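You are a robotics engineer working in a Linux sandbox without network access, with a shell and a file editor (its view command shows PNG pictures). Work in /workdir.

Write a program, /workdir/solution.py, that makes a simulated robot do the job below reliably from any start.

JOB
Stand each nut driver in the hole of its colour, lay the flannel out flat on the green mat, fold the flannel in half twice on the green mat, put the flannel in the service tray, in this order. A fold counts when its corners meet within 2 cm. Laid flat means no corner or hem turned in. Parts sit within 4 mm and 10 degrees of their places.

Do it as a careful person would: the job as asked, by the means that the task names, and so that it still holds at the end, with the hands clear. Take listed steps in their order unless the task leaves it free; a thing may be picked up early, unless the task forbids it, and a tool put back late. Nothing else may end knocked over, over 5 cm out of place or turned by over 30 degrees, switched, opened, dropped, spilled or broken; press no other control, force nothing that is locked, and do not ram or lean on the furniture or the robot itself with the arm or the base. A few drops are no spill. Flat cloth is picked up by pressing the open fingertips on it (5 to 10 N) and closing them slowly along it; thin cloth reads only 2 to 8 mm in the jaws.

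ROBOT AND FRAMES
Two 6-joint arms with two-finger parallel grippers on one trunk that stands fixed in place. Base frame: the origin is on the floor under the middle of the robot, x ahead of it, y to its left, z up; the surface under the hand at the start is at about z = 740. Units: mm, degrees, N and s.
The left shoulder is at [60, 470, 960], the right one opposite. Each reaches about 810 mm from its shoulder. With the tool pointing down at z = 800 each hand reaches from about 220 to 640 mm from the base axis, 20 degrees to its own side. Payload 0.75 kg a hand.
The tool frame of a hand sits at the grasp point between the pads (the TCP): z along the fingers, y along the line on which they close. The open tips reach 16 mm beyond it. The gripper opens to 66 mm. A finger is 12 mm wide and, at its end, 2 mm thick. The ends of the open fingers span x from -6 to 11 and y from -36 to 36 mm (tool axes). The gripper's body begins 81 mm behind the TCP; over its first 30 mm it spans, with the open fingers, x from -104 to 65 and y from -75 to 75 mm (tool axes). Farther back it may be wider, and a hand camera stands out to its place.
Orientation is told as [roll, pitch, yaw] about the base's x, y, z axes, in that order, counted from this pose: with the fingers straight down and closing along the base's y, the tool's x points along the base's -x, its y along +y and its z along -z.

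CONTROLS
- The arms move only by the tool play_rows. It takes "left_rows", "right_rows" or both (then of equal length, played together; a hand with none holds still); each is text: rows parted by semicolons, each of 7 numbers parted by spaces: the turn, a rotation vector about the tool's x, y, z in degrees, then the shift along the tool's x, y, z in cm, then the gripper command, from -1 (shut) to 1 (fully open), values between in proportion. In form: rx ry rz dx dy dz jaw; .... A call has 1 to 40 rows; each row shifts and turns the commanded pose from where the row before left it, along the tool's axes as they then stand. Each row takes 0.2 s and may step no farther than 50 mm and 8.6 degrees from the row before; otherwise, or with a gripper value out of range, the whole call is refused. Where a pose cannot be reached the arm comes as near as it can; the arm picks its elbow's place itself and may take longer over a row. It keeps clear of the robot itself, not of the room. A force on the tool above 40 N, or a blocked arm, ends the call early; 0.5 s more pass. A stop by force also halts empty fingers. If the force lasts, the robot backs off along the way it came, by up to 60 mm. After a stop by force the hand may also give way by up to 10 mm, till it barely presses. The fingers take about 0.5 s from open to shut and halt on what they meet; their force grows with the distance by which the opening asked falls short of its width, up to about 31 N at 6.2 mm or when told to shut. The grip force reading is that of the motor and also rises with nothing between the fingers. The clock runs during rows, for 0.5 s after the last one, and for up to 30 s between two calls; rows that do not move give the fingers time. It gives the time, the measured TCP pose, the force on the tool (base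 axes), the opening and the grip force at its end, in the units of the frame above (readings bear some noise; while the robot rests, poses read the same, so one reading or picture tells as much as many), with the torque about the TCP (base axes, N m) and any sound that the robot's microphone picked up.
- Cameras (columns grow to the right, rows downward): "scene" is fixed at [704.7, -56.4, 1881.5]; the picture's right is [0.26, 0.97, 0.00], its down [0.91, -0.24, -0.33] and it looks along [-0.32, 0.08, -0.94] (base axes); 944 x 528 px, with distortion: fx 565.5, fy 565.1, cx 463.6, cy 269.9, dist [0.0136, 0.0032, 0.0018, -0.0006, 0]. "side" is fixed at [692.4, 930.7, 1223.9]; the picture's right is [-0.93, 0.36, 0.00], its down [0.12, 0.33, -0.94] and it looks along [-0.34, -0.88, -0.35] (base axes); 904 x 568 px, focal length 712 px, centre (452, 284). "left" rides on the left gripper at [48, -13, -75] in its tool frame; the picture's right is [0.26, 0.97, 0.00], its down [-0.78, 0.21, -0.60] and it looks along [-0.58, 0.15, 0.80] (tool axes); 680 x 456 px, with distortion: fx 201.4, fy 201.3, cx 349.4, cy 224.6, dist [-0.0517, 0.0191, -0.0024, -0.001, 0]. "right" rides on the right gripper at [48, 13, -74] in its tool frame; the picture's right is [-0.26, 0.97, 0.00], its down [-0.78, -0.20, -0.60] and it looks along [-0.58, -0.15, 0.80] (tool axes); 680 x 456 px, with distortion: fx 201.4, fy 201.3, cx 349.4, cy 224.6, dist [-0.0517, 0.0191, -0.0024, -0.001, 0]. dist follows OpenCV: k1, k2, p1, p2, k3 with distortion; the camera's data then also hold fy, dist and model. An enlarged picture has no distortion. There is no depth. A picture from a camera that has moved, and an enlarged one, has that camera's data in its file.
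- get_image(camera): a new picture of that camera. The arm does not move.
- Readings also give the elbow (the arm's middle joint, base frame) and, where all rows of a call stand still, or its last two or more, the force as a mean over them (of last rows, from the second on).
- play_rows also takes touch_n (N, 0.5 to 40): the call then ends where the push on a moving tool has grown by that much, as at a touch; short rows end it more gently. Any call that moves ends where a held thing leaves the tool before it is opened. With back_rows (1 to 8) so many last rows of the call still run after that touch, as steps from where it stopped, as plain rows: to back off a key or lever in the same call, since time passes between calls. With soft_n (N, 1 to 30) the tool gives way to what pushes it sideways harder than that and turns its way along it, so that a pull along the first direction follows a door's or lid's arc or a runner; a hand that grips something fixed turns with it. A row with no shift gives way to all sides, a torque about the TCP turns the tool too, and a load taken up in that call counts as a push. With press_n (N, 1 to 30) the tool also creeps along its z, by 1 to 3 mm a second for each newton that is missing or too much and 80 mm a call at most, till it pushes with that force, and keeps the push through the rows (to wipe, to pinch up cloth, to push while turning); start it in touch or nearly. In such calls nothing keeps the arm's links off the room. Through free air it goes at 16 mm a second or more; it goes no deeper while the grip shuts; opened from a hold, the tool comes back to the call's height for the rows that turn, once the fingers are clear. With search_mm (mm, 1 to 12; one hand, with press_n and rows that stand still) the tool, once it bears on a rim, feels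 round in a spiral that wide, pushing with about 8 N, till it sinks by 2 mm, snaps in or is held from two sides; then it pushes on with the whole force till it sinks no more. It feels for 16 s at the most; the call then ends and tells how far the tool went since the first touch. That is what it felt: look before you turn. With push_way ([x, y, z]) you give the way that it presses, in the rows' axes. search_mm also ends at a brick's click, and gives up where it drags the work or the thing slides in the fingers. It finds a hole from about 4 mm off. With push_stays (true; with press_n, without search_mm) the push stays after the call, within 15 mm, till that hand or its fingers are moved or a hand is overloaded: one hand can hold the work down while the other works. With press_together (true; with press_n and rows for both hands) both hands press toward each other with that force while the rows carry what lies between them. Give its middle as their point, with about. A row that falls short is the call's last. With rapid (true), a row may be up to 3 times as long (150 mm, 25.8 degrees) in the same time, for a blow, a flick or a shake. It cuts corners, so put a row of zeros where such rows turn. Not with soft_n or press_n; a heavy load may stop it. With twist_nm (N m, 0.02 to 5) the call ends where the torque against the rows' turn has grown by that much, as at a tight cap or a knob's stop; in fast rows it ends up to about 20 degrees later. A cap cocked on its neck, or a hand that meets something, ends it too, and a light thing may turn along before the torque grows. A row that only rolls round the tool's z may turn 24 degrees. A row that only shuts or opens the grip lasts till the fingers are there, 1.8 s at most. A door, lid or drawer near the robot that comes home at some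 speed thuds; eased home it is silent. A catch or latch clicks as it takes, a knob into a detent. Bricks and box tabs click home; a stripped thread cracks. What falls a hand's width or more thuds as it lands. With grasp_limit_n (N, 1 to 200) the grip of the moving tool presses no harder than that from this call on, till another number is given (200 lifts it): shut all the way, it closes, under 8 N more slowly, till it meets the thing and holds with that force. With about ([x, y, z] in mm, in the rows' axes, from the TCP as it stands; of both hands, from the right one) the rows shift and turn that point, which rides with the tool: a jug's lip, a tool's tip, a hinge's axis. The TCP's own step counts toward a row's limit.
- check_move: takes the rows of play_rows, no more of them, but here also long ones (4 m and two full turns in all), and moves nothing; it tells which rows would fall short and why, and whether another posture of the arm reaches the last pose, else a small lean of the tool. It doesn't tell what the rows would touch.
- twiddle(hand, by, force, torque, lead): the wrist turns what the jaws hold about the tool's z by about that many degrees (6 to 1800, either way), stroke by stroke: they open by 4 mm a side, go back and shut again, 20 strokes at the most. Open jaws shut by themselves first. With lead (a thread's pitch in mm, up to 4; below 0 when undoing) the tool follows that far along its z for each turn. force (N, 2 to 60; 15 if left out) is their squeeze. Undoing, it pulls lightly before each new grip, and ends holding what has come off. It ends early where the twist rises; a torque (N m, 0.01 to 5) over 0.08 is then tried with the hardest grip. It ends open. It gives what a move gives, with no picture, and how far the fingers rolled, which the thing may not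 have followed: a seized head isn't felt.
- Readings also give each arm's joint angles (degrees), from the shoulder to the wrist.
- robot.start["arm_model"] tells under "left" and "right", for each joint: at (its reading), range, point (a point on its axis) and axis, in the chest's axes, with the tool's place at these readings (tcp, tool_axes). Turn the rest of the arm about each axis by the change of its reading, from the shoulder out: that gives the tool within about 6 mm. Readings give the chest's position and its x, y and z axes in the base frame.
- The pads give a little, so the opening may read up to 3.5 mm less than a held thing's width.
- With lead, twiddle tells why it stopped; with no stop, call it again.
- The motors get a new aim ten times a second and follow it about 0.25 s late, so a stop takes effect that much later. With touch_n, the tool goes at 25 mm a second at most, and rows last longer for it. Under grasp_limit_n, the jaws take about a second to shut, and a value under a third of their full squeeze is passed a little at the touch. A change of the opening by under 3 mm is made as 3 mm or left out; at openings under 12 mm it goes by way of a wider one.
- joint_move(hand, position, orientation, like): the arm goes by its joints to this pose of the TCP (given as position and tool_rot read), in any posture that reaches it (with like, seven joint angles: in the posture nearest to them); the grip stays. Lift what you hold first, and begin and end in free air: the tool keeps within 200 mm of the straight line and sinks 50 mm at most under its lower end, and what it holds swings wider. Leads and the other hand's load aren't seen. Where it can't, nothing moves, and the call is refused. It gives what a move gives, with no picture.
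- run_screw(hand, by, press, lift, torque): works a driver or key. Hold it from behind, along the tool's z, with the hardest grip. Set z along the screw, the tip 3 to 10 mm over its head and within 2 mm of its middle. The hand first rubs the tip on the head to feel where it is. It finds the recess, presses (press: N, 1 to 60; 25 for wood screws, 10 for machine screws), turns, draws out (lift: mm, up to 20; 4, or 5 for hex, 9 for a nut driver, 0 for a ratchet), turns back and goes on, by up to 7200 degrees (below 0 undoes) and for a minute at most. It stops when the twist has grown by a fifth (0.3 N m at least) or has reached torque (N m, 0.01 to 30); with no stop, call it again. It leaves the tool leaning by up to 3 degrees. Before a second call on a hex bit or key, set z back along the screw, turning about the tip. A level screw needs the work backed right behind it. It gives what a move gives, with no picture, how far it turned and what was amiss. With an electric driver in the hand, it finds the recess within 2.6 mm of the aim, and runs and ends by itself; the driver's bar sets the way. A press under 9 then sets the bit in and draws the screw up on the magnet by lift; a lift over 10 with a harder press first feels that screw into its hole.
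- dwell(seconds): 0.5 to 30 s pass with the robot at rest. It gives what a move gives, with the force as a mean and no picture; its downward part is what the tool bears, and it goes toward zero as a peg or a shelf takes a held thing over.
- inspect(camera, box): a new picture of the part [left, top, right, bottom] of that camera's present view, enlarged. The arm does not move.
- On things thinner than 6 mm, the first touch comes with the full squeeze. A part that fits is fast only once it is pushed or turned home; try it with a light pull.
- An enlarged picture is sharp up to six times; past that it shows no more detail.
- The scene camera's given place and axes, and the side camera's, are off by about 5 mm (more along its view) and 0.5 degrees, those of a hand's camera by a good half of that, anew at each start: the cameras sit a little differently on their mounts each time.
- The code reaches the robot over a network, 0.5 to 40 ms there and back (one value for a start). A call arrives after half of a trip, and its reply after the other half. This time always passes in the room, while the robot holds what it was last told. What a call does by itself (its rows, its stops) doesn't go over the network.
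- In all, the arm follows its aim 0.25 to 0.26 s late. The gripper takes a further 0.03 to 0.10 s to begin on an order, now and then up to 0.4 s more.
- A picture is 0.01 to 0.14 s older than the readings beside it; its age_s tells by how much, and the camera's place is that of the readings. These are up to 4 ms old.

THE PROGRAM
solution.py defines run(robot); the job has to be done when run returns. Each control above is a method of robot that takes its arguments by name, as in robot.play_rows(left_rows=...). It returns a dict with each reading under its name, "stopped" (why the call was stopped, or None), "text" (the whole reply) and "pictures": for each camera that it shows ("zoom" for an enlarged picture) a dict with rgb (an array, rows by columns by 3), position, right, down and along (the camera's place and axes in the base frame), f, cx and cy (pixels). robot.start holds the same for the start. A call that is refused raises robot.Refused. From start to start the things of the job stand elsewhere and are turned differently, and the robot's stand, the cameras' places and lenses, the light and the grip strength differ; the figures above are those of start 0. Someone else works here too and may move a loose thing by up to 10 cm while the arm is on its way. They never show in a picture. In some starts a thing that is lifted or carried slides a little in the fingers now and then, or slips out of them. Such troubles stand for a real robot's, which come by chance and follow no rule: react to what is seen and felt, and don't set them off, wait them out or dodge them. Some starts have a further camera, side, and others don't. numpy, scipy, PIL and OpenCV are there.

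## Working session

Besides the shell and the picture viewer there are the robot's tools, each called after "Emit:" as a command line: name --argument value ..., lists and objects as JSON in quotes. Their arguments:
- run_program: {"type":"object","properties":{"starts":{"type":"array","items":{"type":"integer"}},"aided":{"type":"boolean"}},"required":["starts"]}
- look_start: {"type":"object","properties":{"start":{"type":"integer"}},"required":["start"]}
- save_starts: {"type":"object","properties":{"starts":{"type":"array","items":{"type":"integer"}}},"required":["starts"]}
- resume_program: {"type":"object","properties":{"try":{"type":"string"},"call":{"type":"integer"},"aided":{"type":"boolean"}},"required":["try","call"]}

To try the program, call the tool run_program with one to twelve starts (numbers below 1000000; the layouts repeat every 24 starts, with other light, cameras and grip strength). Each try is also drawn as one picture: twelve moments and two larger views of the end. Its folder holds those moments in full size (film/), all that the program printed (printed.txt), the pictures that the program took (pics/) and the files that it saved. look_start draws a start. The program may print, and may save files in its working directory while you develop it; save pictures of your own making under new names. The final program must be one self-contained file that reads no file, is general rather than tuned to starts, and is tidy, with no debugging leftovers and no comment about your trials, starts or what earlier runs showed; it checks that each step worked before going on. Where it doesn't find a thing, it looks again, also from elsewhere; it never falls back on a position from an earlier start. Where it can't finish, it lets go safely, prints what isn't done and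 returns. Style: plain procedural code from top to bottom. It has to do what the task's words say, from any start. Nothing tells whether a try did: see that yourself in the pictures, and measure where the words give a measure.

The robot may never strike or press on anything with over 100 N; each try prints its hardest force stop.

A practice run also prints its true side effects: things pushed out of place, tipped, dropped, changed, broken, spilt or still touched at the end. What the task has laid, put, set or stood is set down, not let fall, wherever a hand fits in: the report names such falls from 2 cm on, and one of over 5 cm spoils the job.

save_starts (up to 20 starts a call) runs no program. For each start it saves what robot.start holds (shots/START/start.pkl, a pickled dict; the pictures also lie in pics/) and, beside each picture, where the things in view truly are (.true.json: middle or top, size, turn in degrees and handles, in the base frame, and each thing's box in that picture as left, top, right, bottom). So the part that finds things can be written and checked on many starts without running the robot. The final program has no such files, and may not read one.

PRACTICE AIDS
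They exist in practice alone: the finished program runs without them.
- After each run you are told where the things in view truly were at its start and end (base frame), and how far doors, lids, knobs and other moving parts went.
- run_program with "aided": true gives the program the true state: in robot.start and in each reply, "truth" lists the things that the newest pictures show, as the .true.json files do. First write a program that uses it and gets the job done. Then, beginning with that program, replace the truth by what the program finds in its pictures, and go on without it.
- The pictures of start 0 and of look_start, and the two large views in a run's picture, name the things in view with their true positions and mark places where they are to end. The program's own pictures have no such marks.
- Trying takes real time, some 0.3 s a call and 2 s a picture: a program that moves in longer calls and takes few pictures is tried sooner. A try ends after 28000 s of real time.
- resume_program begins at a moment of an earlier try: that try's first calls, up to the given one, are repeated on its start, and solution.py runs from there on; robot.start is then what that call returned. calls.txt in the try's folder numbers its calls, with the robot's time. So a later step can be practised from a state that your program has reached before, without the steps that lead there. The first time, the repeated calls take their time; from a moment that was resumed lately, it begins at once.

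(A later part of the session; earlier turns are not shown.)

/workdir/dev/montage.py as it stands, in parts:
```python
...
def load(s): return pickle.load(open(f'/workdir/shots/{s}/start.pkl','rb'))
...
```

View /workdir/dev/m0.jpg

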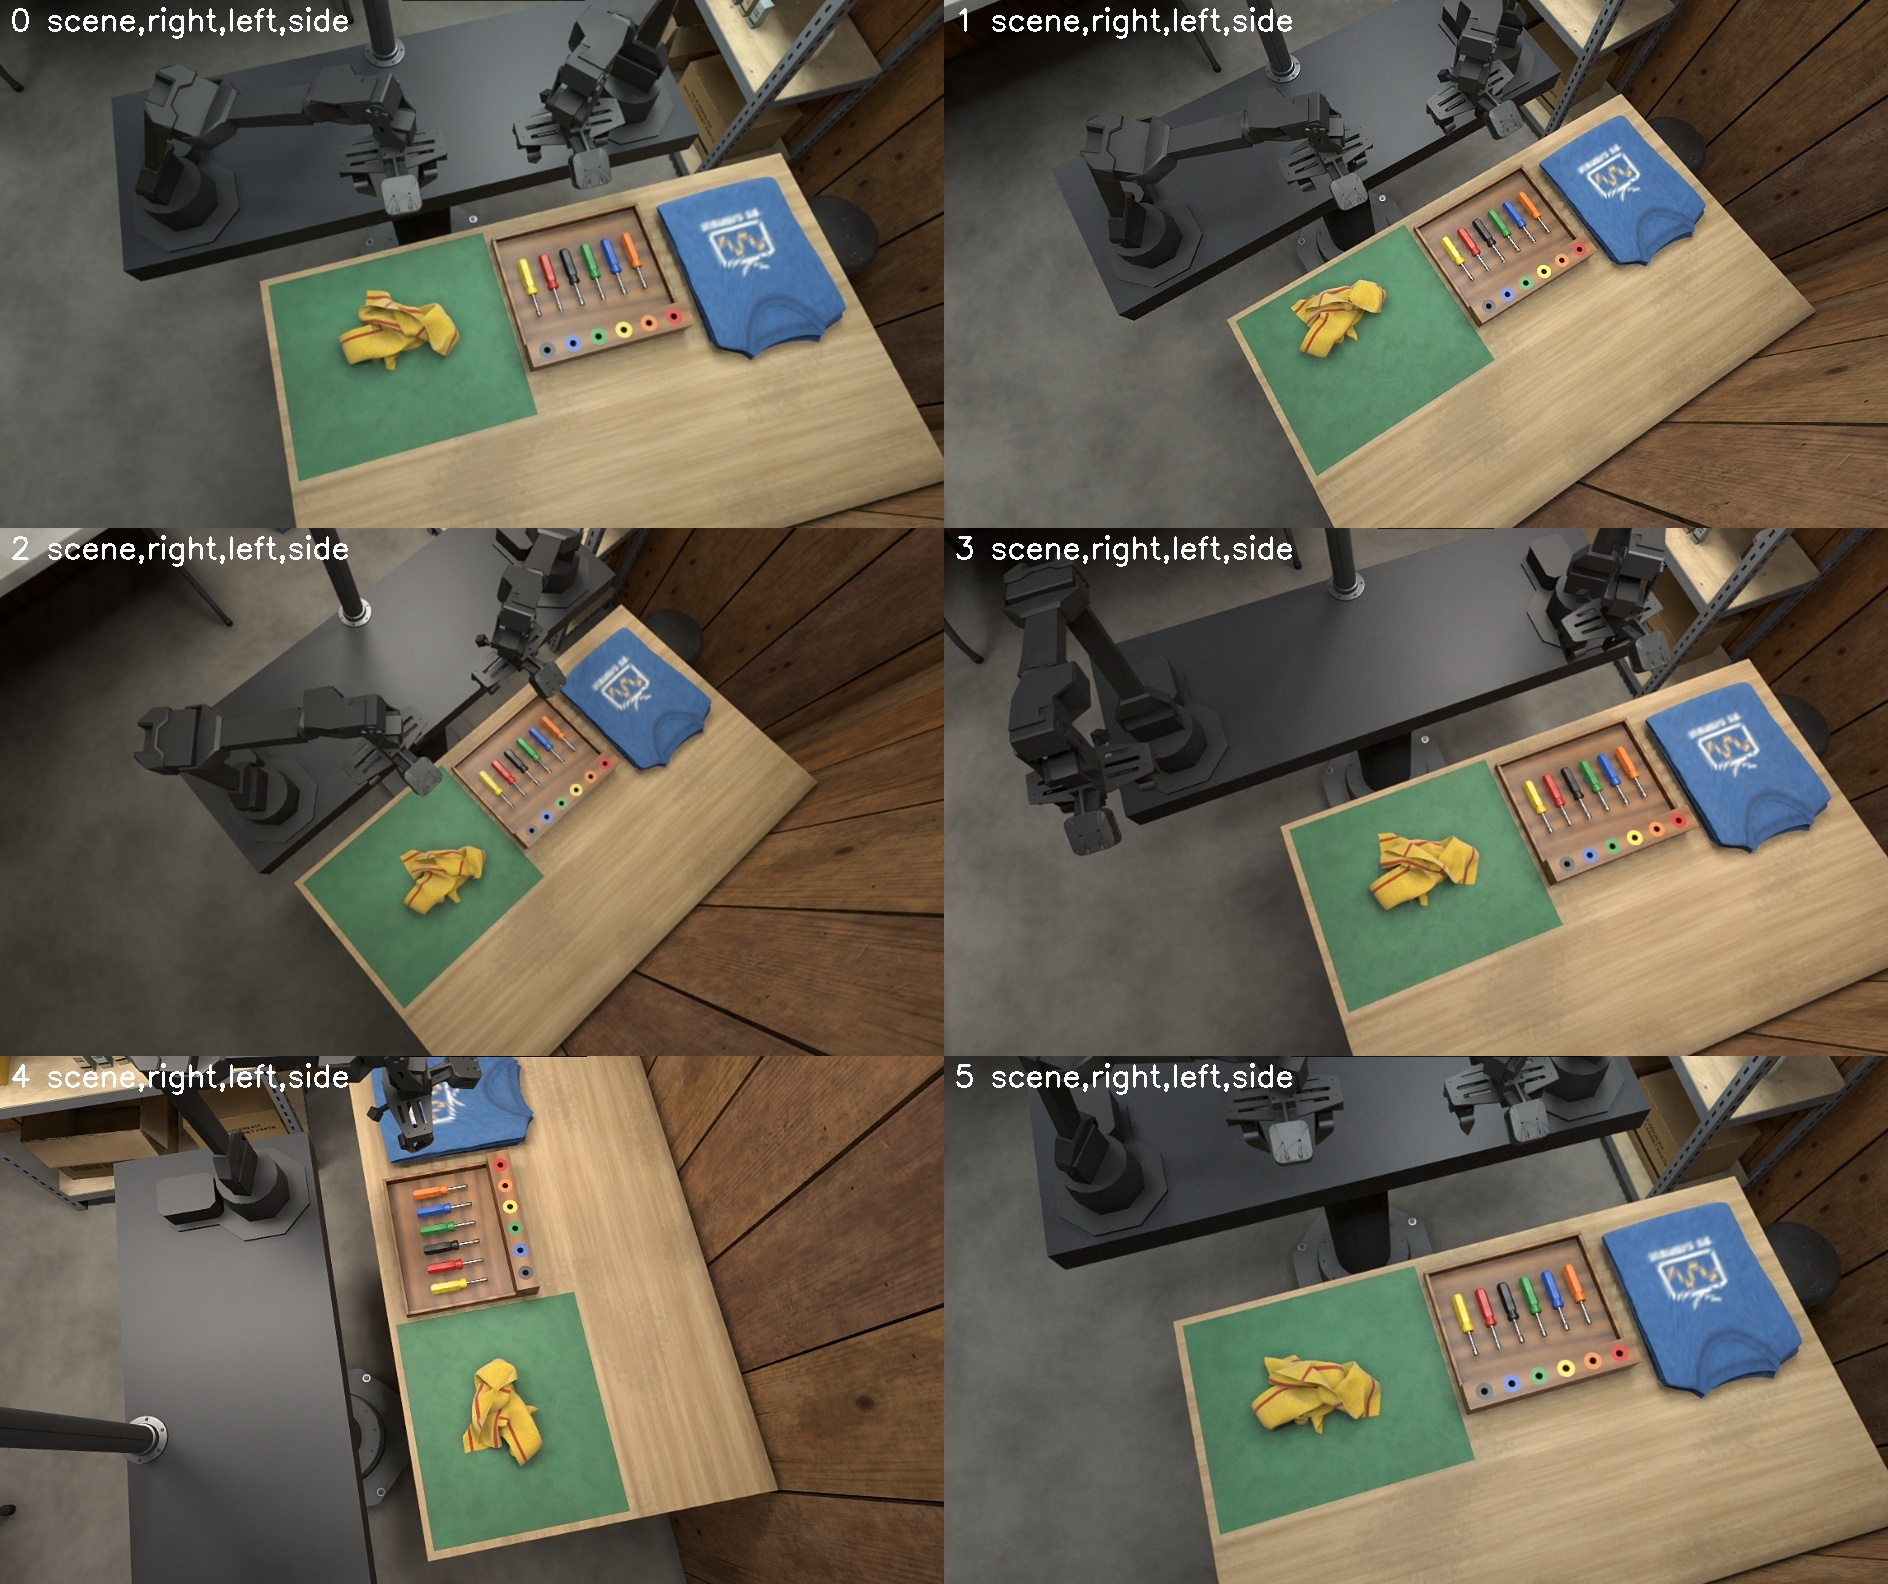

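View /workdir/dev/m1.jpg

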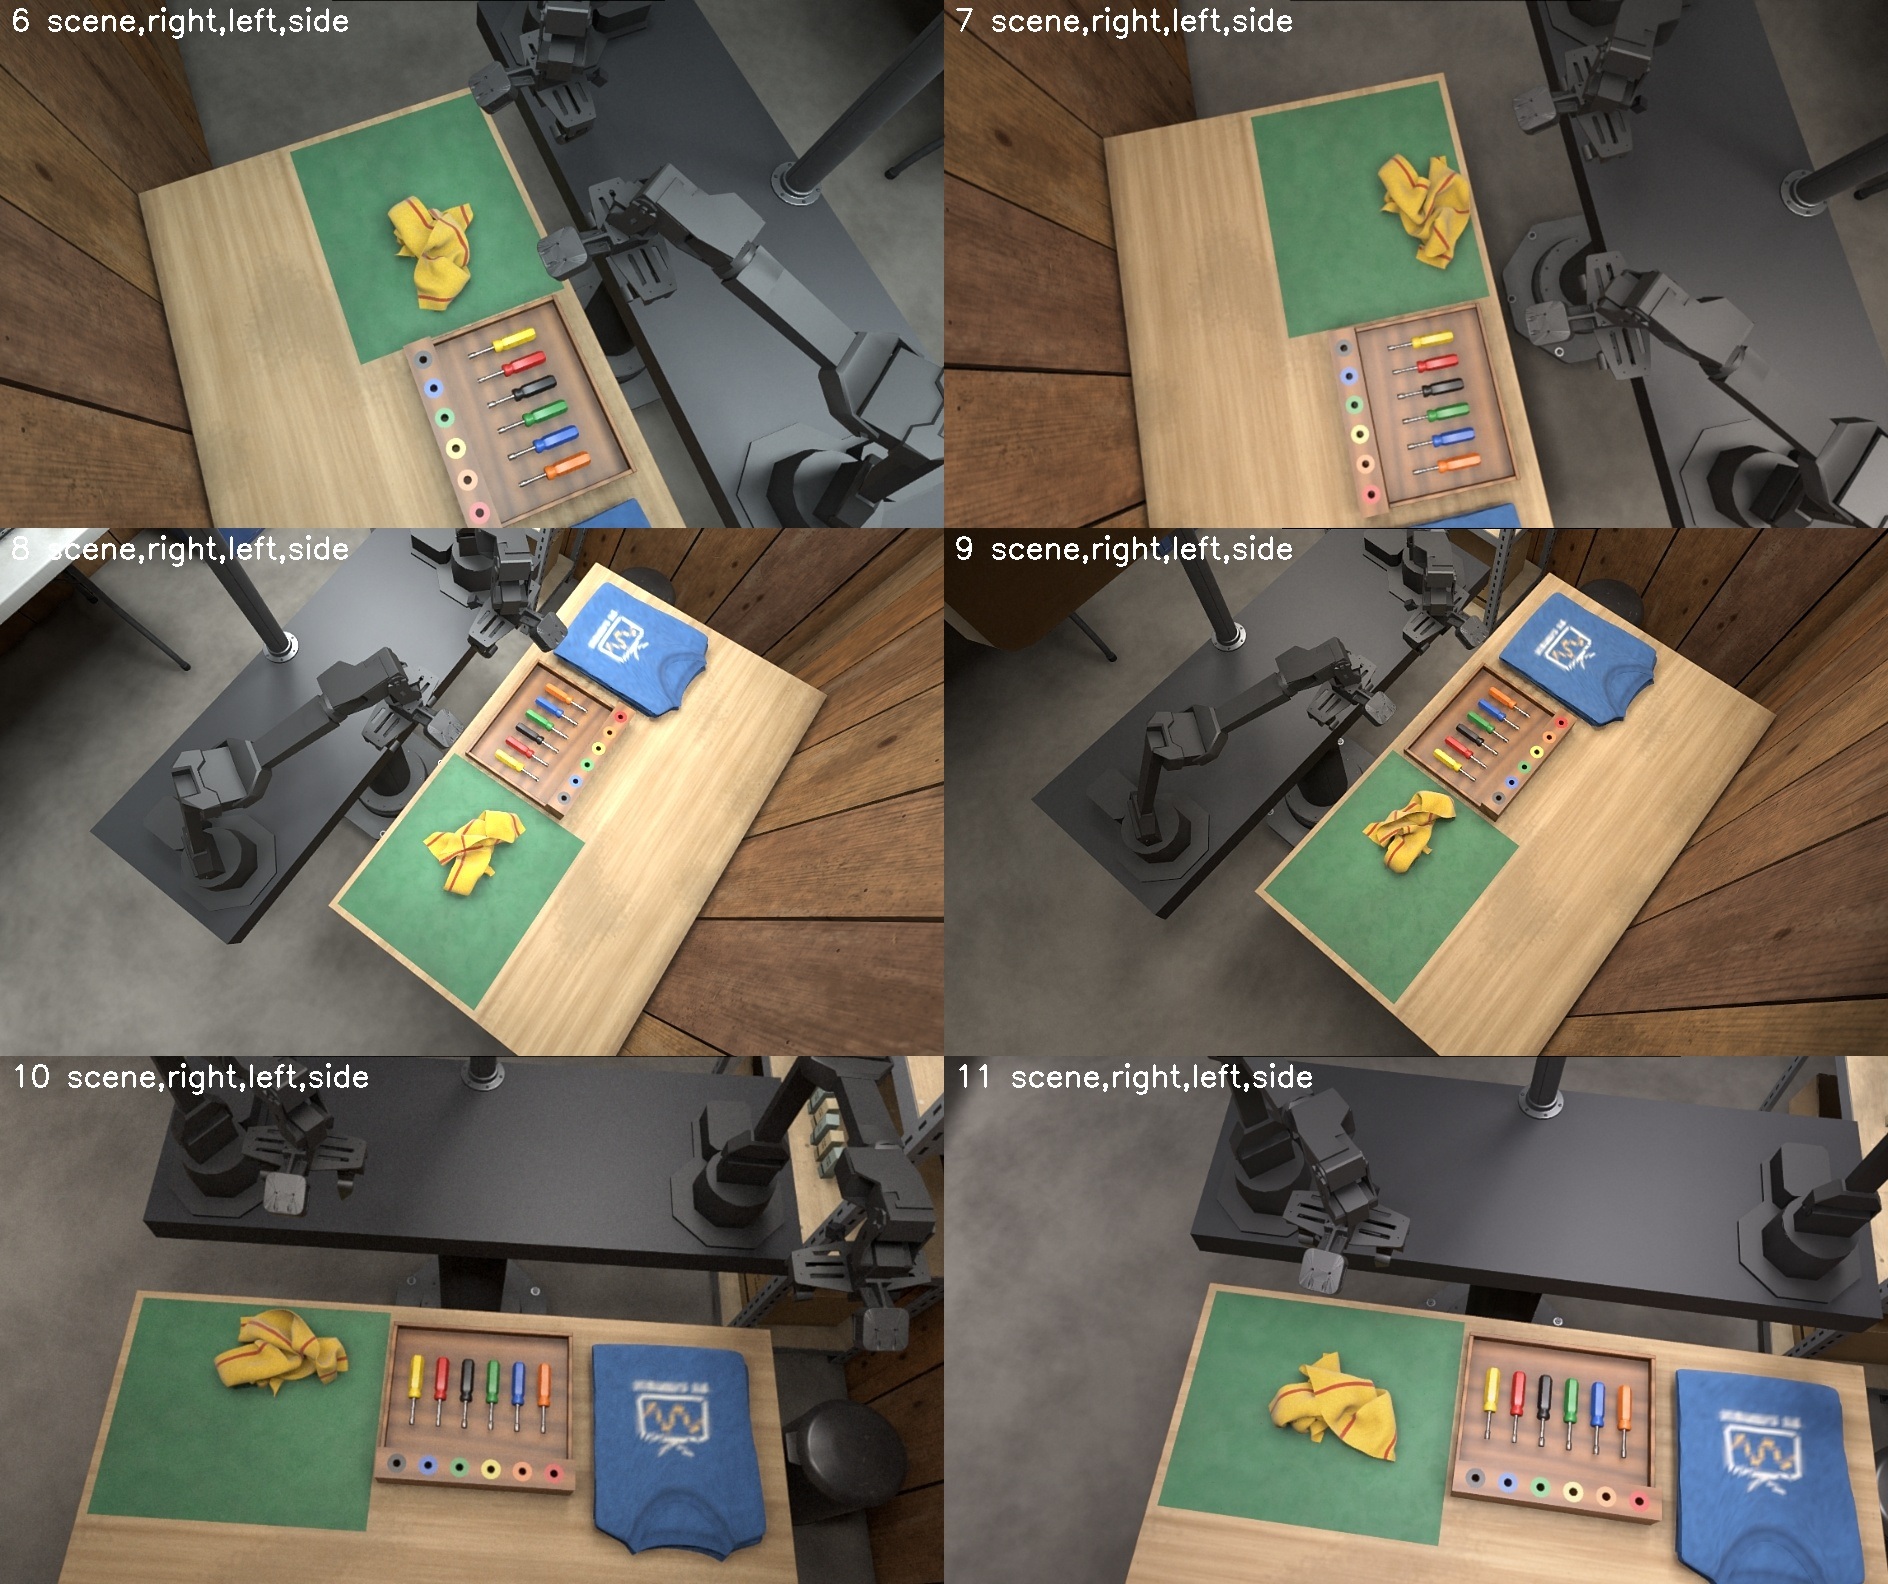

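View /workdir/dev/m2.jpg

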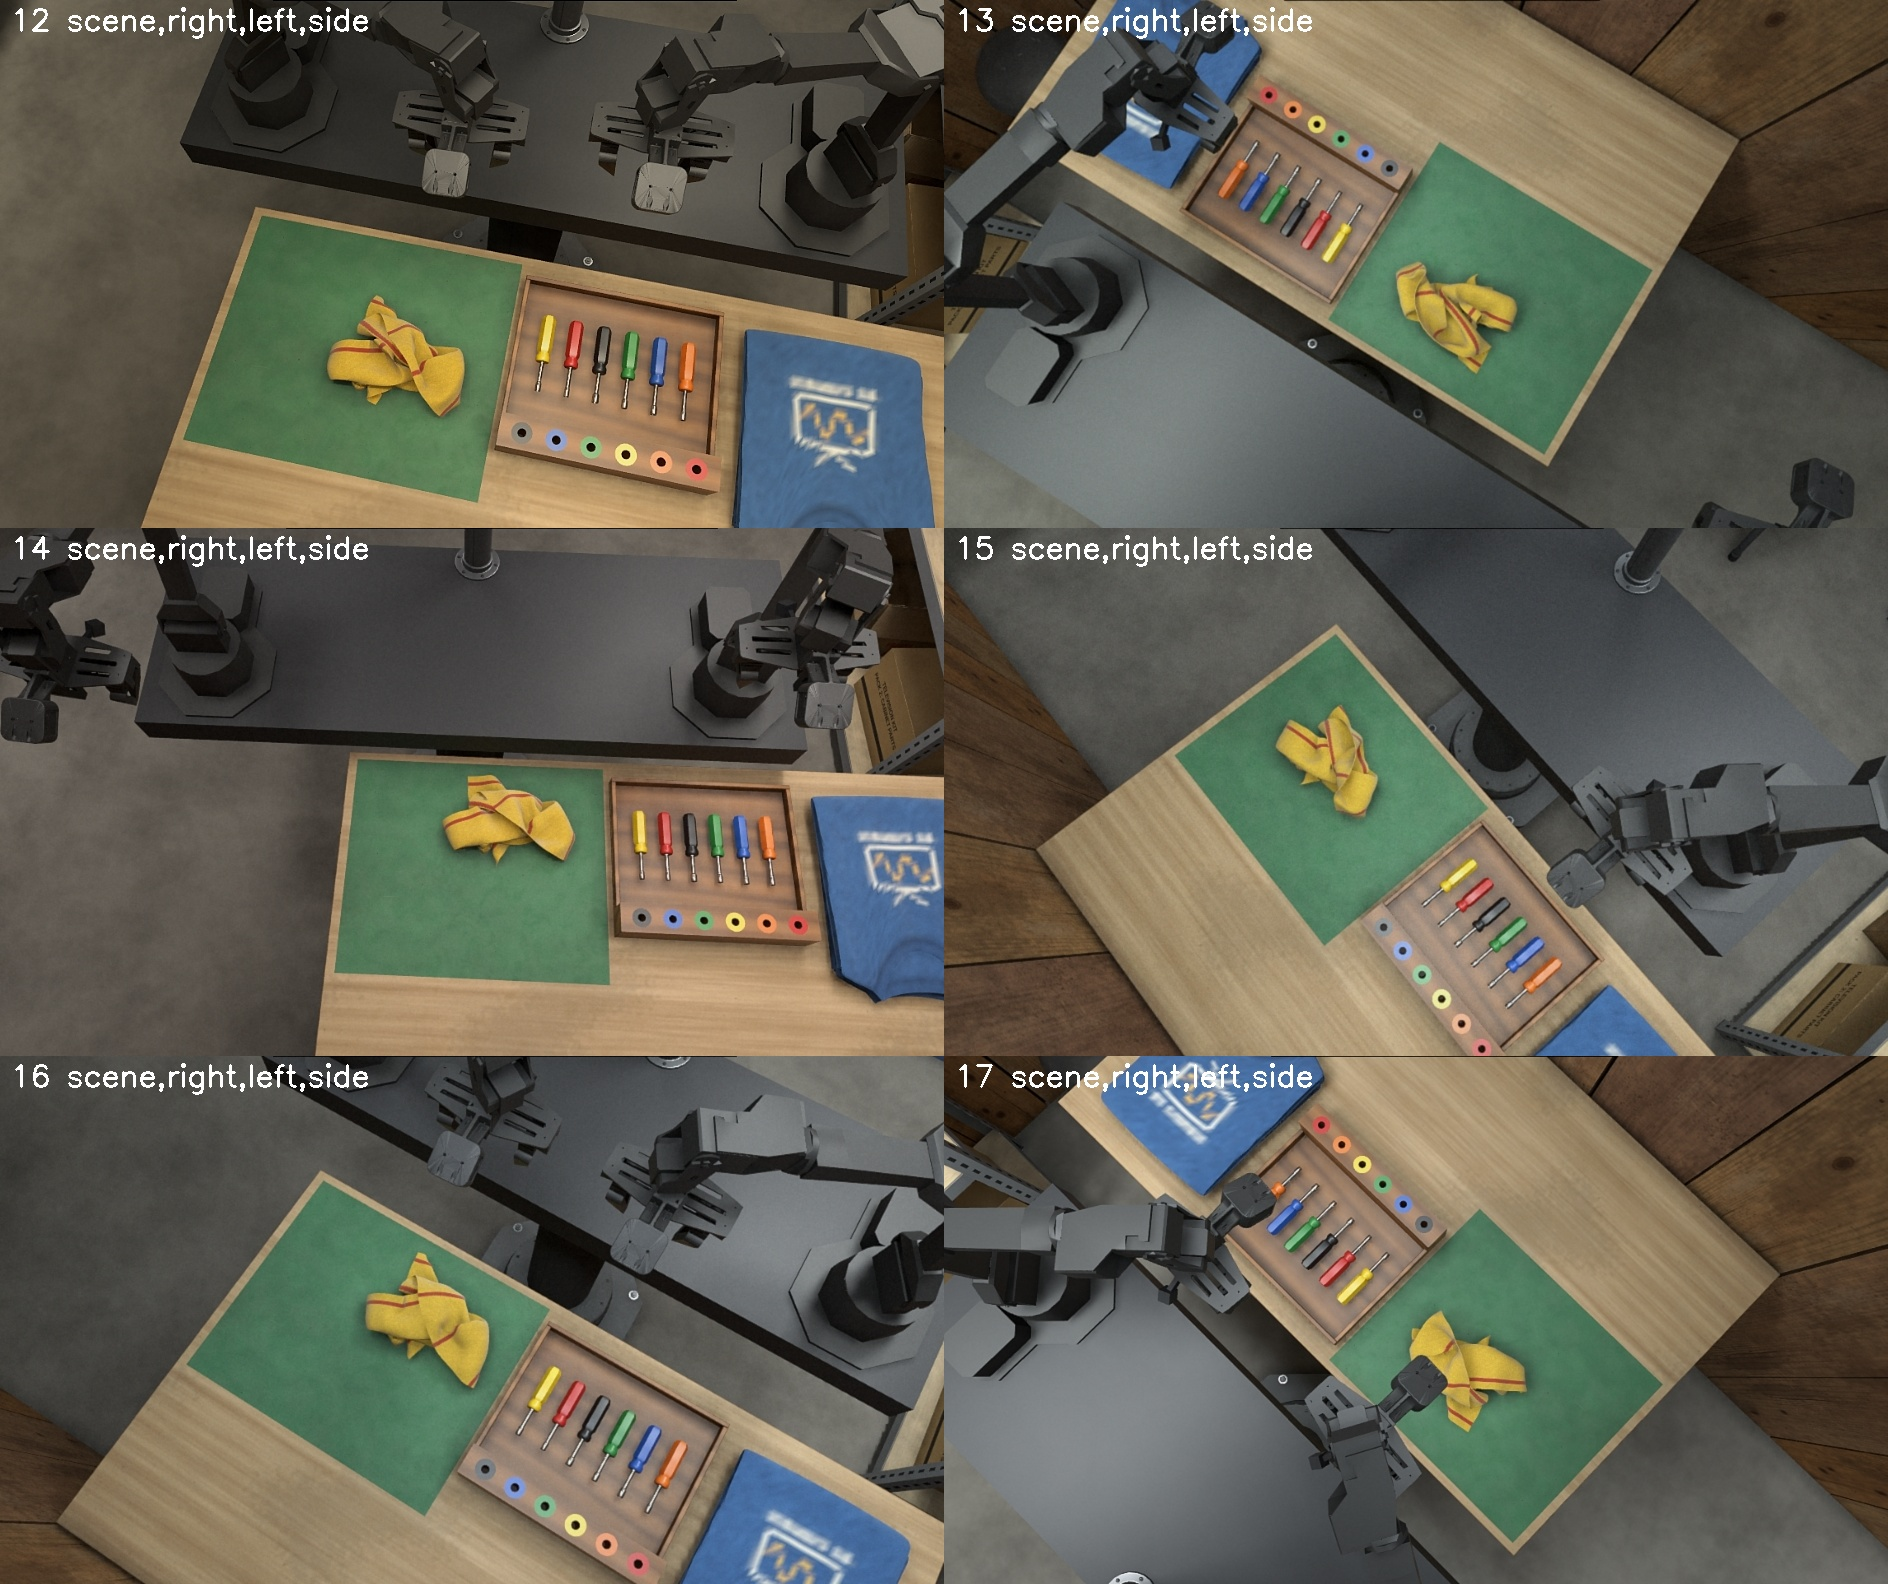

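```bash
cd /workdir; which gcc g++ cc clang; pip list 2>/dev/null | head -30; python3 - <<'E'
import pickle,numpy as np
from scipy.spatial.transform import Rotation as Rot
for s in (0,3,10,14):
    d=pickle.load(open(f'/workdir/shots/{s}/start.pkl','rb'))
    for h in ('left','right'):
        m=d['arm_model'][h]
        P=np.array(m['point']);A=np.array(m['axis']);q=np.radians(m['at'])
        tcp=np.array(m['tcp']);T=np.array(m['tool_axes']).T
        # undo joints from tip to base
        P=P.copy();A=A.copy()
        for i in range(7):
            if np.linalg.norm(A[i])<.5: continue
            R=Rot.from_rotvec(-q[i]*A[i]/np.linalg.norm(A[i])).as_matrix()
            for j in range(i+1,7):
                P[j]=P[i]+R@(P[j]-P[i]);A[j]=R@A[j]
            tcp=P[i]+R@(tcp-P[i]);T=R@T
        np.set_printoptions(precision=2,suppress=True,linewidth=200)
        print(s,h,P.round(1).tolist(),A.round(2).tolist(),tcp,T.round(3).tolist())
E
```

```text
0 left [[60.0, 470.0, -48.0], [60.0, 470.0, 0.0], [60.0, 470.0, 0.0], [119.5, 469.9, 300.0], [119.5, 470.0, 500.0], [119.5, 470.0, 600.0], [119.5, 470.0, 704.8]] [[0.0, 0.0, -1.0], [0.0, 1.0, 0.0], [0.0, 0.0, 0.0], [0.0, 1.0, 0.0], [0.0, 0.0, -1.0], [0.0, 1.0, -0.0], [-0.0, -0.0, -1.0]] [119.4  469.97 799.76] [[1.0, 0.001, -0.001], [-0.001, 1.0, 0.0], [0.001, 0.0, 1.0]]
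0 right [[60.0, -470.0, -48.1], [60.0, -470.0, 0.0], [60.0, -470.0, 0.0], [119.6, -470.0, 300.0], [119.5, -470.0, 500.0], [119.6, -470.0, 599.9], [119.5, -470.0, 704.7]] [[0.0, 0.0, 1.0], [0.0, 1.0, 0.0], [0.0, 0.0, 0.0], [0.0, 1.0, -0.0], [0.0, -0.0, 1.0], [0.0, 1.0, 0.0], [0.0, -0.0, 1.0]] [ 119.51 -470.03  799.59] [[1.0, -0.001, -0.001], [0.001, 1.0, -0.0], [0.001, 0.0, 1.0]]
3 left [[60.0, 470.0, -48.0], [60.0, 470.0, 0.0], [60.0, 470.0, 0.0], [119.5, 470.0, 300.0], [119.4, 470.0, 500.0], [119.4, 470.0, 599.9], [119.3, 470.0, 704.8]] [[0.0, 0.0, -1.0], [0.0, 1.0, 0.0], [0.0, 0.0, 0.0], [0.0, 1.0, -0.0], [0.0, 0.0, -1.0], [0.0, 1.0, 0.0], [0.0, 0.0, -1.0]] [119.25 470.01 799.77] [[1.0, 0.001, -0.001], [-0.001, 1.0, -0.0], [0.001, 0.0, 1.0]]
3 right [[60.0, -470.0, -48.1], [60.0, -470.0, 0.0], [60.0, -470.0, 0.0], [119.5, -470.0, 300.0], [119.6, -470.0, 500.0], [119.6, -470.0, 600.0], [119.6, -470.0, 704.8]] [[0.0, 0.0, 1.0], [0.0, 1.0, 0.0], [0.0, 0.0, 0.0], [0.0, 1.0, -0.0], [0.0, 0.0, 1.0], [-0.0, 1.0, -0.0], [0.0, -0.0, 1.0]] [ 119.54 -470.02  799.77] [[1.0, -0.001, -0.001], [0.001, 1.0, -0.0], [0.001, 0.0, 1.0]]
10 left [[60.0, 470.0, -48.1], [60.0, 470.0, 0.0], [60.0, 470.0, 0.0], [119.6, 470.0, 300.0], [119.6, 470.0, 499.9], [119.5, 470.0, 599.9], [119.5, 470.0, 704.7]] [[0.0, 0.0, -1.0], [-0.0, 1.0, 0.0], [0.0, 0.0, 0.0], [-0.0, 1.0, 0.0], [0.0, 0.0, -1.0], [-0.0, 1.0, 0.0], [0.0, 0.0, -1.0]] [119.45 469.98 799.68] [[1.0, 0.001, -0.001], [-0.001, 1.0, -0.0], [0.001, 0.0, 1.0]]
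10 right [[60.0, -470.0, -48.0], [60.0, -470.0, 0.0], [60.0, -470.0, 0.0], [119.5, -470.0, 300.0], [119.5, -470.0, 500.0], [119.5, -469.9, 600.0], [119.5, -470.0, 704.8]] [[0.0, 0.0, 1.0], [0.0, 1.0, 0.0], [0.0, 0.0, 0.0], [0.0, 1.0, -0.0], [-0.0, 0.0, 1.0], [-0.0, 1.0, -0.0], [-0.0, 0.0, 1.0]] [ 119.47 -469.97  799.78] [[1.0, -0.001, -0.001], [0.001, 1.0, 0.0], [0.001, -0.0, 1.0]]
14 left [[60.0, 470.0, -48.0], [60.0, 470.0, 0.0], [60.0, 470.0, 0.0], [119.5, 470.0, 300.0], [119.5, 470.0, 500.0], [119.5, 470.0, 600.0], [119.5, 470.0, 704.7]] [[0.0, 0.0, -1.0], [0.0, 1.0, 0.0], [0.0, 0.0, 0.0], [0.0, 1.0, 0.0], [-0.0, 0.0, -1.0], [0.0, 1.0, -0.0], [-0.0, -0.0, -1.0]] [119.34 469.96 799.69] [[1.0, 0.001, -0.001], [-0.001, 1.0, 0.0], [0.001, -0.0, 1.0]]
14 right [[60.0, -470.0, -48.1], [60.0, -470.0, 0.0], [60.0, -470.0, 0.0], [119.5, -470.0, 300.0], [119.5, -470.0, 500.1], [119.5, -470.0, 600.0], [119.4, -470.0, 704.8]] [[0.0, 0.0, 1.0], [0.0, 1.0, 0.0], [0.0, 0.0, 0.0], [0.0, 1.0, -0.0], [-0.0, -0.0, 1.0], [0.0, 1.0, -0.0], [0.0, 0.0, 1.0]] [ 119.37 -469.96  799.81] [[1.0, -0.001, -0.001], [0.001, 1.0, 0.0], [0.001, -0.0, 1.0]]which: no gcc in (/usr/local/sbin:/usr/local/bin:/usr/sbin:/usr/bin:/sbin:/bin)
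which: no g++ in (/usr/local/sbin:/usr/local/bin:/usr/sbin:/usr/bin:/sbin:/bin)
which: no cc in (/usr/local/sbin:/usr/local/bin:/usr/sbin:/usr/bin:/sbin:/bin)
which: no clang in (/usr/local/sbin:/usr/local/bin:/usr/sbin:/usr/bin:/sbin:/bin)
```

```bash
cd /workdir; cat > dev/base.py <<'E'
import time, pickle
import numpy as np, cv2
from scipy.spatial.transform import Rotation as Rot
np.set_printoptions(precision=1, suppress=True, linewidth=200)
DOWN = np.diag([-1.0, 1.0, -1.0])
def unit(v):
    v = np.asarray(v, float); return v / (np.linalg.norm(v) + 1e-12)
def rpy_to_mat(a): return Rot.from_euler('xyz', a, degrees=True).as_matrix() @ DOWN
def mat_to_rpy(R): return Rot.from_matrix(R @ DOWN).as_euler('xyz', degrees=True)
def rotv(v): return Rot.from_rotvec(v, degrees=True).as_matrix()
def turn_of(R): return Rot.from_matrix(R).as_rotvec(degrees=True)
def read_pose(r, h): return np.array(r[h + '_position'], float), rpy_to_mat(r[h + '_tool_rot'])
def project(c, P):
    d = np.asarray(P, float) - c['position']
    z = d @ c['along']; x = d @ c['right'] / z; y = d @ c['down'] / z
    k = c.get('dist')
    if k is not None:
        r2 = x * x + y * y; g = 1 + k[0] * r2 + k[1] * r2 ** 2 + k[4] * r2 ** 3
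        x, y = x * g + 2 * k[2] * x * y + k[3] * (r2 + 2 * x * x), y * g + k[2] * (r2 + 2 * y * y) + 2 * k[3] * x * y
    return np.stack([c['cx'] + c['f'] * x, c['cy'] + c.get('fy', c['f']) * y], -1)
def rows_between(p0, R0, p1, R1, jaw, step=30., ang=7., n=None):
    w = turn_of(R0.T @ R1)
    if n is None: n = max(1, int(np.ceil(max(np.linalg.norm(p1 - p0) / step, np.linalg.norm(w) / ang))))
    rows = []
    for i in range(n):
        R = R0 @ rotv(w * i / n)
        rows.append(list(w / n) + list(R.T @ (p1 - p0) / n / 10) + [jaw])
    return rows
def fmt(rows): return '; '.join(' '.join('%.4f' % v for v in r) for r in rows)
def things(r):
    return {o['name'] + ('_top' if 'top' in o and o['name']=='service tray' else ''): o for o in r['truth']} if isinstance(r['truth'], list) else {o['name'] + ('_top' if 'top' in o and o['name']=='service tray' else ''): o for o in r['truth']['things']}
E
cat dev/base.py > solution.py; cat >> solution.py <<'E'
def run(robot):
    T0=time.time()
    r = robot.start
    print(r.keys()); print(r['truth'])
    print([a for a in dir(robot) if not a.startswith('_')])
    def show(tag, r):
        print('--', tag, 'real %.1f' % (time.time()-T0), 't', r.get('t'), 'stopped', r['stopped'], list(r['pictures'].keys()))
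    sc = r['pictures']['scene']
    for P in ([534,200,798],[393,200,756],[411,-124,760]):
        u,v = project(sc,P); w=80 if P[1]>0 else 110
        z = robot.inspect(camera='scene', box=[int(u-w),int(v-w*.56),int(u+w),int(v+w*.56)])
        show('zoom', z); print(z['text']); print({k:(v if k!='rgb' else v.shape) for k,v in z['pictures']['zoom'].items()}, z.keys())
    p,R = read_pose(r,'left')
    cmd=[p,R]
    def go(p1,R1,jaw=1,**k):
        r = robot.play_rows(left_rows=fmt(rows_between(cmd[0],cmd[1],np.array(p1,float),R1,jaw)),**k)
        cmd[:]=[np.array(p1,float),R1]
        p,R=read_pose(r,'left')
        show('go',r); print('cmd',cmd[0],mat_to_rpy(R1),'err',p-cmd[0],turn_of(R@R1.T),'F',r['left_ft_force'],'w',r['left_width'])
        return r
    r=go([380,260,950],DOWN); print(r['text']); print(r.keys())
    r=go([380,260,950],DOWN)
    r=go([380,260,950],DOWN)
    g=robot.get_image(camera='left'); show('img',g); print(g['text'])
    r=go([380,260,860],rpy_to_mat([0,-30,0]),0.1)
    r=go([380,260,860],rpy_to_mat([0,-30,0]),0.1)
    g=robot.get_image(camera='left'); show('img',g)
    g=robot.get_image(camera='side'); show('img',g)
    r=go([382,260,860],rpy_to_mat([0,-30,0]),0.1)
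    r=go([384,260,860],rpy_to_mat([0,-30,0]),0.1)
    r=go([386,260,860],rpy_to_mat([0,-30,0]),0.1)
    r=go([384,260,860],rpy_to_mat([0,-30,0]),0.1)
    r=go([382,260,860],rpy_to_mat([0,-30,0]),0.1)
    r=go([380,260,860],rpy_to_mat([0,-30,0]),0.1)
    r=go([380,262,860],rpy_to_mat([0,-30,0]),0.1)
    r=go([380,264,860],rpy_to_mat([0,-30,0]),0.1)
    r=go([380,266,860],rpy_to_mat([0,-30,0]),0.1)
    r=go([380,264,860],rpy_to_mat([0,-30,0]),0.1)
    r=go([380,262,860],rpy_to_mat([0,-30,0]),0.1)
    r=go([380,260,860],rpy_to_mat([0,-30,0]),0.1)
    r=go([534,230,850],rpy_to_mat([0,0,0]),-1)
    g=robot.get_image(camera='left'); show('img',g)
    g=robot.inspect(camera='left',box=[200,60,500,260]); show('img',g); print({k:(v if k!='rgb' else v.shape) for k,v in g['pictures']['zoom'].items()})
    g=robot.inspect(camera='side',box=[200,250,650,560]); show('img',g)
    g=robot.check_move(left_rows='0 0 0 -30 0 0 1'); print(g['text'], g.keys())
    g=robot.dwell(seconds=5); show('dwell',g)
E
```

```text
(no output)
```

Emit:
run_program --starts '[0]' --aided true

```text
start 0: the program ran to its end; ended at 21 s after 29 calls; force stops 0; side effects: none; picture: runs/003_start0/film.png
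truly, at the start (base frame, mm): service tray middle [413.0, 282.0, 769.0], turned -90.0 degrees; red nut driver middle [393.0, 213.0, 756.0], turned -90.0 degrees; orange nut driver middle [393.0, 397.0, 756.0], turned -90.0 degrees; yellow nut driver middle [393.0, 167.0, 756.0], turned -90.0 degrees; green nut driver middle [393.0, 305.0, 756.0], turned -90.0 degrees; blue nut driver middle [394.0, 351.0, 756.0], turned -90.0 degrees; black nut driver middle [393.0, 259.0, 756.0], turned -90.0 degrees; flannel middle [411.0, -124.0, 763.0], its own corners [[483.0, -144.0, 743.0], [396.0, -236.0, 744.0], [305.0, -163.0, 741.0], [476.0, -35.0, 741.0]], 19% lying open; green mat top [440.0, -128.0, 740.0], turned -90.0 degrees; service tray top [392.0, 282.0, 746.0], turned -90.0 degrees
truly, at the end (base frame, mm): service tray middle [413.0, 282.0, 769.0], turned -90.0 degrees; red nut driver middle [393.0, 213.0, 756.0], turned -90.0 degrees; orange nut driver middle [393.0, 397.0, 756.0], turned -90.0 degrees; yellow nut driver middle [393.0, 167.0, 756.0], turned -90.0 degrees; green nut driver middle [393.0, 305.0, 756.0], turned -90.0 degrees; blue nut driver middle [394.0, 351.0, 756.0], turned -90.0 degrees; black nut driver middle [393.0, 259.0, 756.0], turned -90.0 degrees; flannel middle [411.0, -124.0, 763.0], its own corners [[483.0, -144.0, 743.0], [396.0, -236.0, 744.0], [305.0, -163.0, 741.0], [476.0, -35.0, 741.0]], 19% lying open; green mat top [440.0, -128.0, 740.0], turned -90.0 degrees; service tray top [392.0, 282.0, 746.0], turned -90.0 degrees; folded blue work t-shirt middle [463.0, 621.0, 769.0], turned -89.0 degrees; folded blue work t-shirt middle [480.0, 626.0, 749.0], turned -91.0 degrees
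None stopped None ['side']
-- go real 8.9 t 6.4 stopped None []
cmd [382. 260. 860.] [  0. -30.   0.] err [ 0.8 -1.8  3.4] [-0.5 -0.4  0.5] F [-0.9, 0.5, 1.9] w 36.0
-- go real 9.3 t 7.1 stopped None []
cmd [384. 260. 860.] [  0. -30.   0.] err [-1.6 -2.   2.1] [-0.4 -0.2  0.2] F [-3.2, 1.8, 0.9] w 36.0
-- go real 9.7 t 7.8 stopped None []
cmd [386. 260. 860.] [  0. -30.   0.] err [-4.  -2.   0.2] [-0.2  0.1  0.1] F [-5.3, 4.0, -0.1] w 36.0
-- go real 10.1 t 8.5 stopped None []
cmd [384. 260. 860.] [  0. -30.   0.] err [-1.8 -2.   0. ] [-0.2  0.1  0.1] F [-1.7, 1.1, -0.7] w 36.0
-- go real 10.5 t 9.2 stopped None []
cmd [382. 260. 860.] [  0. -30.   0.] err [ 0.2 -1.9  0. ] [-0.2  0.1  0.2] F [0.5, 0.0, 0.1] w 36.0
-- go real 10.9 t 9.9 stopped None []
cmd [380. 260. 860.] [  0. -30.   0.] err [ 2.3 -1.8  0.1] [-0.3 -0.   0.3] F [3.3, -3.3, -0.6] w 36.0
-- go real 11.2 t 10.6 stopped None []
cmd [380. 262. 860.] [  0. -30.   0.] err [ 1.3 -2.7 -0.9] [-0.1  0.1  0.3] F [5.1, -3.7, -0.9] w 36.0
-- go real 11.6 t 11.3 stopped None []
cmd [380. 264. 860.] [  0. -30.   0.] err [ 0.4 -4.1 -1.7] [-0.1  0.2  0.2] F [4.3, -5.4, -2.5] w 36.0
-- go real 12.3 t 12.0 stopped None []
cmd [380. 266. 860.] [  0. -30.   0.] err [-0.7 -4.6 -2.5] [-0.1  0.3  0.2] F [4.2, -5.5, -2.5] w 36.0
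-- go real 12.6 t 12.7 stopped None []
cmd [380. 264. 860.] [  0. -30.   0.] err [-0.5 -1.9 -1.9] [-0.1  0.2  0.3] F [1.9, -2.3, -3.7] w 36.0
-- go real 13.0 t 13.4 stopped None []
cmd [380. 262. 860.] [  0. -30.   0.] err [-0.5  0.9 -2.1] [0.1 0.3 0.3] F [0.6, -0.3, -2.3] w 36.0
-- go real 13.5 t 14.1 stopped None []
cmd [380. 260. 860.] [  0. -30.   0.] err [-1.1  2.3 -2. ] [0.3 0.3 0.3] F [-1.5, 3.4, -1.5] w 36.0
-- go real 14.5 t 15.8 stopped None []
cmd [534. 230. 850.] [0. 0. 0.] err [-3.9 -2.3 -1.4] [-0.1  0.2  0.1] F [-9.0, 5.4, 0.6] w 0.0
-- img real 15.2 t None stopped None ['left']
-- img real 15.7 t None stopped None ['zoom']
{'position': array([482. , 215.1, 924.2]), 'right': array([-0.3,  1. , -0. ]), 'down': array([0.8, 0.2, 0.6]), 'along': array([ 0.6,  0.2, -0.8]), 'f': 442.3, 'cx': 337.4, 'cy': 373.5, 'age_s': 0.03, 'rgb': (455, 680, 3)}
-- img real 16.4 t None stopped None ['zoom']
left hand would fall short: row 1 (row 1: joint 2 at its end (1 is at the shoulder); short by 227.0 mm and 0.0 degrees; no clear posture reaches the last pose from here) dict_keys(['stopped', 'text', 'left hand would fall short', 'truth', 'pictures'])
-- dwell real 19.6 t 21.4 stopped None []
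```

```bash
cd /workdir; ls runs/003_start0 runs/003_start0/*/; cut -c1-600 runs/003_start0/printed.txt | head -75; head -5 runs/003_start0/calls.txt | cut -c1-200
```

```text
runs/003_start0:
calls.txt
film
film.png
pics
printed.txt
solution.py

runs/003_start0/film/:
00_0s.png
01_0s.png
02_6s.png
03_6s.png
04_6s.png
05_11s.png
06_11s.png
07_21s.png
08_21s.png
09_21s.png
10_21s.png
11_21s.png

runs/003_start0/pics/:
000_left.json
000_left.png
000_right.json
000_right.png
000_scene.json
000_scene.png
000_side.json
000_side.png
001_zoom.json
001_zoom.png
002_zoom.json
002_zoom.png
003_zoom.json
003_zoom.png
007_left.json
007_left.png
011_left.json
011_left.png
012_side.json
012_side.png
027_left.json
027_left.png
028_zoom.json
028_zoom.png
029_zoom.json
029_zoom.png
dict_keys(['stopped', 'text', 't', 'left_position', 'left_tool_rot', 'left_ft_force', 'left_moment', 'left_width', 'left_grasp_force', 'left_joint angles', 'left_elbow', 'right_position', 'right_tool_rot', 'right_ft_force', 'right_moment', 'right_width', 'right_grasp_force', 'right_joint angles', 'right_elbow', 'chest position', 'chest axes', 'truth', 'pictures', 'arm_model'])
[{'name': 'service tray', 'centre': [413.0, 282.0, 769.0], 'size': [330.0, 292.0, 58.0], 'yaw': -90.0, 'tilt': 0, 'foot_top_z': [740.0, 798.0]}, {'name': 'red nut driver', 'centre': [393.0, 213.0, 756.0], 'size': [24.0, 20.0, 126.0], 'yaw': -90.0, 'tilt': 90, 'foot_top_z': [746.0, 766.0]}, {'name': 'orange nut driver', 'centre': [393.0, 397.0, 756.0], 'size': [24.0, 20.0, 126.0], 'yaw': -90.0, 'tilt': 90, 'foot_top_z': [746.0, 766.0]}, {'name': 'yellow nut driver', 'centre': [393.0, 167.0, 756.0], 'size': [24.0, 20.0, 126.0], 'yaw': -90.0, 'tilt': 90, 'foot_top_z': [746.0, 766.0]}, {'name': 'g
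['Refused', 'start']
-- zoom real 1.0 t None stopped None ['zoom']
5.88 times; it has an f, cx and cy of its own
{'position': array([ 704.7,  -56.4, 1881.5]), 'right': array([0.3, 1. , 0. ]), 'down': array([ 0.9, -0.2, -0.3]), 'along': array([-0.3,  0.1, -0.9]), 'f': 3322.6, 'cx': -140.8, 'cy': -158.7, 'age_s': 0.038, 'rgb': (523, 944, 3)} dict_keys(['stopped', 'text', '5.88 times; it has an f, cx and cy of its own', 'truth', 'pictures'])
-- zoom real 1.7 t None stopped None ['zoom']
5.87 times; it has an f, cx and cy of its own
{'position': array([ 704.7,  -56.4, 1881.5]), 'right': array([0.3, 1. , 0. ]), 'down': array([ 0.9, -0.2, -0.3]), 'along': array([-0.3,  0.1, -0.9]), 'f': 3319.5, 'cx': 5.9, 'cy': 193.6, 'age_s': 0.025, 'rgb': (523, 944, 3)} dict_keys(['stopped', 'text', '5.87 times; it has an f, cx and cy of its own', 'truth', 'pictures'])
-- zoom real 2.4 t None stopped None ['zoom']
4.26 times; it has an f, cx and cy of its own
{'position': array([ 704.7,  -56.4, 1881.5]), 'right': array([0.3, 1. , 0. ]), 'down': array([ 0.9, -0.2, -0.3]), 'along': array([-0.3,  0.1, -0.9]), 'f': 2406.3, 'cx': 767.4, 'cy': 12.5, 'age_s': 0.035, 'rgb': (523, 944, 3)} dict_keys(['stopped', 'text', '4.26 times; it has an f, cx and cy of its own', 'truth', 'pictures'])
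-- go real 3.5 t 2.0 stopped None []
cmd [380. 260. 950.] [0. 0. 0.] err [-0.8 -2.5  4. ] [-0.7 -0.6 -0. ] F [1.1, -2.1, 2.1] w 66.0
t: 2.0
left_position: [379.2, 257.5, 954.0]
left_tool_rot: [-0.7, -0.6, 0.0]
left_ft_force: [1.1, -2.1, 2.1]
left_moment: [0.05, 0.02, 0.07]
left_width: 66.0
left_grasp_force: 0.0
left_joint angles: [33.5, 7.2, 0.0, 101.6, 0.3, 70.4, 33.4]
left_elbow: [140.1, 416.9, 1249.9]
right_position: [282.2, -57.2, 1106.4]
right_tool_rot: [-1.1, 0.7, 0.4]
right_ft_force: [0.1, 0.6, 0.1]
right_moment: [-0.07, 0.06, 0.03]
right_width: 66.0
right_grasp_force: 0.1
right_joint angles: [61.6, 28.1, 0.0, 40.4, 0.2, 112.7, 61.2]
right_elbow: [152.0, -299.1, 1196.1]
left joints allow a turn about the tool's z of: [200.0, -140.0]
chest position: [-0.1, 0.0, 960.0]
chest axes: [[1.0, 0.0, 0.0], [0.0, 1.0, 0.0], [0.0, 0.0, 1.0]]
dict_keys(['stopped', 'text', 't', 'left_position', 'left_tool_rot', 'left_ft_force', 'left_moment', 'left_width', 'left_grasp_force', 'left_joint angles', 'left_elbow', 'right_position', 'right_tool_rot', 'right_ft_force', 'right_moment', 'right_width', 'right_grasp_force', 'right_joint angles', 'right_elbow', "left joints allow a turn about the tool's z of", 'chest position', 'chest axes', 'truth', 'pictures'])
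-- go real 4.1 t 2.7 stopped None []
cmd [380. 260. 950.] [0. 0. 0.] err [-0.6 -2.7  3.5] [-0.7 -0.6 -0. ] F [0.5, -1.2, 3.5] w 66.0
-- go real 4.7 t 3.4 stopped None []
cmd [380. 260. 950.] [0. 0. 0.] err [-0.7 -2.7  3.1] [-0.7 -0.6 -0. ] F [0.8, -0.8, 3.4] w 66.0
-- img real 5.4 t None stopped None ['left']
taken
-- go real 6.4 t 4.9 stopped None []
cmd [380. 260. 860.] [  0. -30.   0.] err [ 2.6 -2.1  4.9] [-0.9 -0.2  1. ] F [1.8, 0.0, 2.3] w 36.0
-- go real 6.7 t 5.6 stopped None []
cmd [380. 260. 860.] [  0. -30.   0.] err [ 2.9 -2.1  4.6] [-0.6 -0.5  0.5] F [0.9, 0.0, 3.1] w 36.0
-- img real 7.7 t None stopped None ['left']
-- img real 8.4 t None stopped None ['side']
-- go real 8.9 t 6.4 stopped None []
cmd [382. 260. 860.] [  0. -30.   0.] err [ 0.8 -1.8  3.4] [-0.5 -0.4  0.5] F [-0.9, 0.5, 1.9] w 36.0
-- go real 9.3 t 7.1 stopped None []
cmd [384. 260. 860.] [  0. -30.   0.] err [-1.6 -2.   2.1] [-0.4 -0.2  0.2] F [-3.2, 1.8, 0.9] w 36.0
-- go real 9.7 t 7.8 stopped None []
cmd [386. 260. 860.] [  0. -30.   0.] err [-4.  -2.   0.2] [-0.2  0.1  0.1] F [-5.3, 4.0, -0.1] w 36.0
-- go real 10.1 t 8.5 stopped None []
cmd [384. 260. 860.] [  0. -30.   0.] err [-1.8 -2.   0. ] [-0.2  0.1  0.1] F [-1.7, 1.1, -0.7] w 36.0
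-- go real 10.5 t 9.2 stopped None []
cmd [382. 260. 860.] [  0. -30.   0.] err [ 0.2 -1.9  0. ] [-0.2  0.1  0.2] F [0.5, 0.0, 0.1] w 36.0
-- go real 10.9 t 9.9 stopped None []
cmd [380. 260. 860.] [  0. -30.   0.] err [ 2.3 -1.8  0.1] [-0.3 -0.   0.3] F [3.3, -3.3, -0.6] w 36.0
-- go real 11.2 t 10.6 stopped None []
cmd [380. 262. 860.] [  0. -30.   0.] err [ 1.3 -2.7 -0.9] [-0.1  0.1  0.3] F [5.1, -3.7, -0.9] w 36.0
-- go real 11.6 t 11.3 stopped None []
cmd [380. 264. 860.] [  0. -30.   0.] err [ 0.4 -4.1 -1.7] [-0.1  0.2  0.2] F [4.3, -5.4, -2.5] w 36.0
-- go real 12.3 t 12.0 stopped None []
cmd [380. 266. 860.] [  0. -30.   0.] err [-0.7 -4.6 -2.5] [-0.1  0.3  0.2] F [4.2, -5.5, -2.5] w 36.0
-- go real 12.6 t 12.7 stopped None []
cmd [380. 264. 860.] [  0. -30.   0.] err [-0.5 -1.9 -1.9] [-0.1  0.2  0.3] F [1.9, -2.3, -3.7] w 36.0
-- go real 13.0 t 13.4 stopped None []
cmd [380. 262. 860.] [  0. -30.   0.] err [-0.5  0.9 -2.1] [0.1 0.3 0.3] F [0.6, -0.3, -2.3] w 36.0
-- go real 13.5 t 14.1 stopped None []
cmd [380. 260. 860.] [  0. -30.   0.] err [-1.1  2.3 -2. ] [0.3 0.3 0.3] F [-1.5, 3.4, -1.5] w 36.0
-- go real 14.5 t 15.8 stopped None []
cmd [534. 230. 850.] [0. 0. 0.] err [-3.9 -2.3 -1.4] [-0.1  0.2  0.1] F [-9.0, 5.4, 0.6] w 0.0
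-- img real 15.2 t None stopped None ['left']
-- img real 15.7 t None stopped None ['zoom']
1 0.1 s inspect
2 0.1 s inspect
3 0.1 s inspect
4 2.0 s play_rows
5 2.7 s play_rows
```

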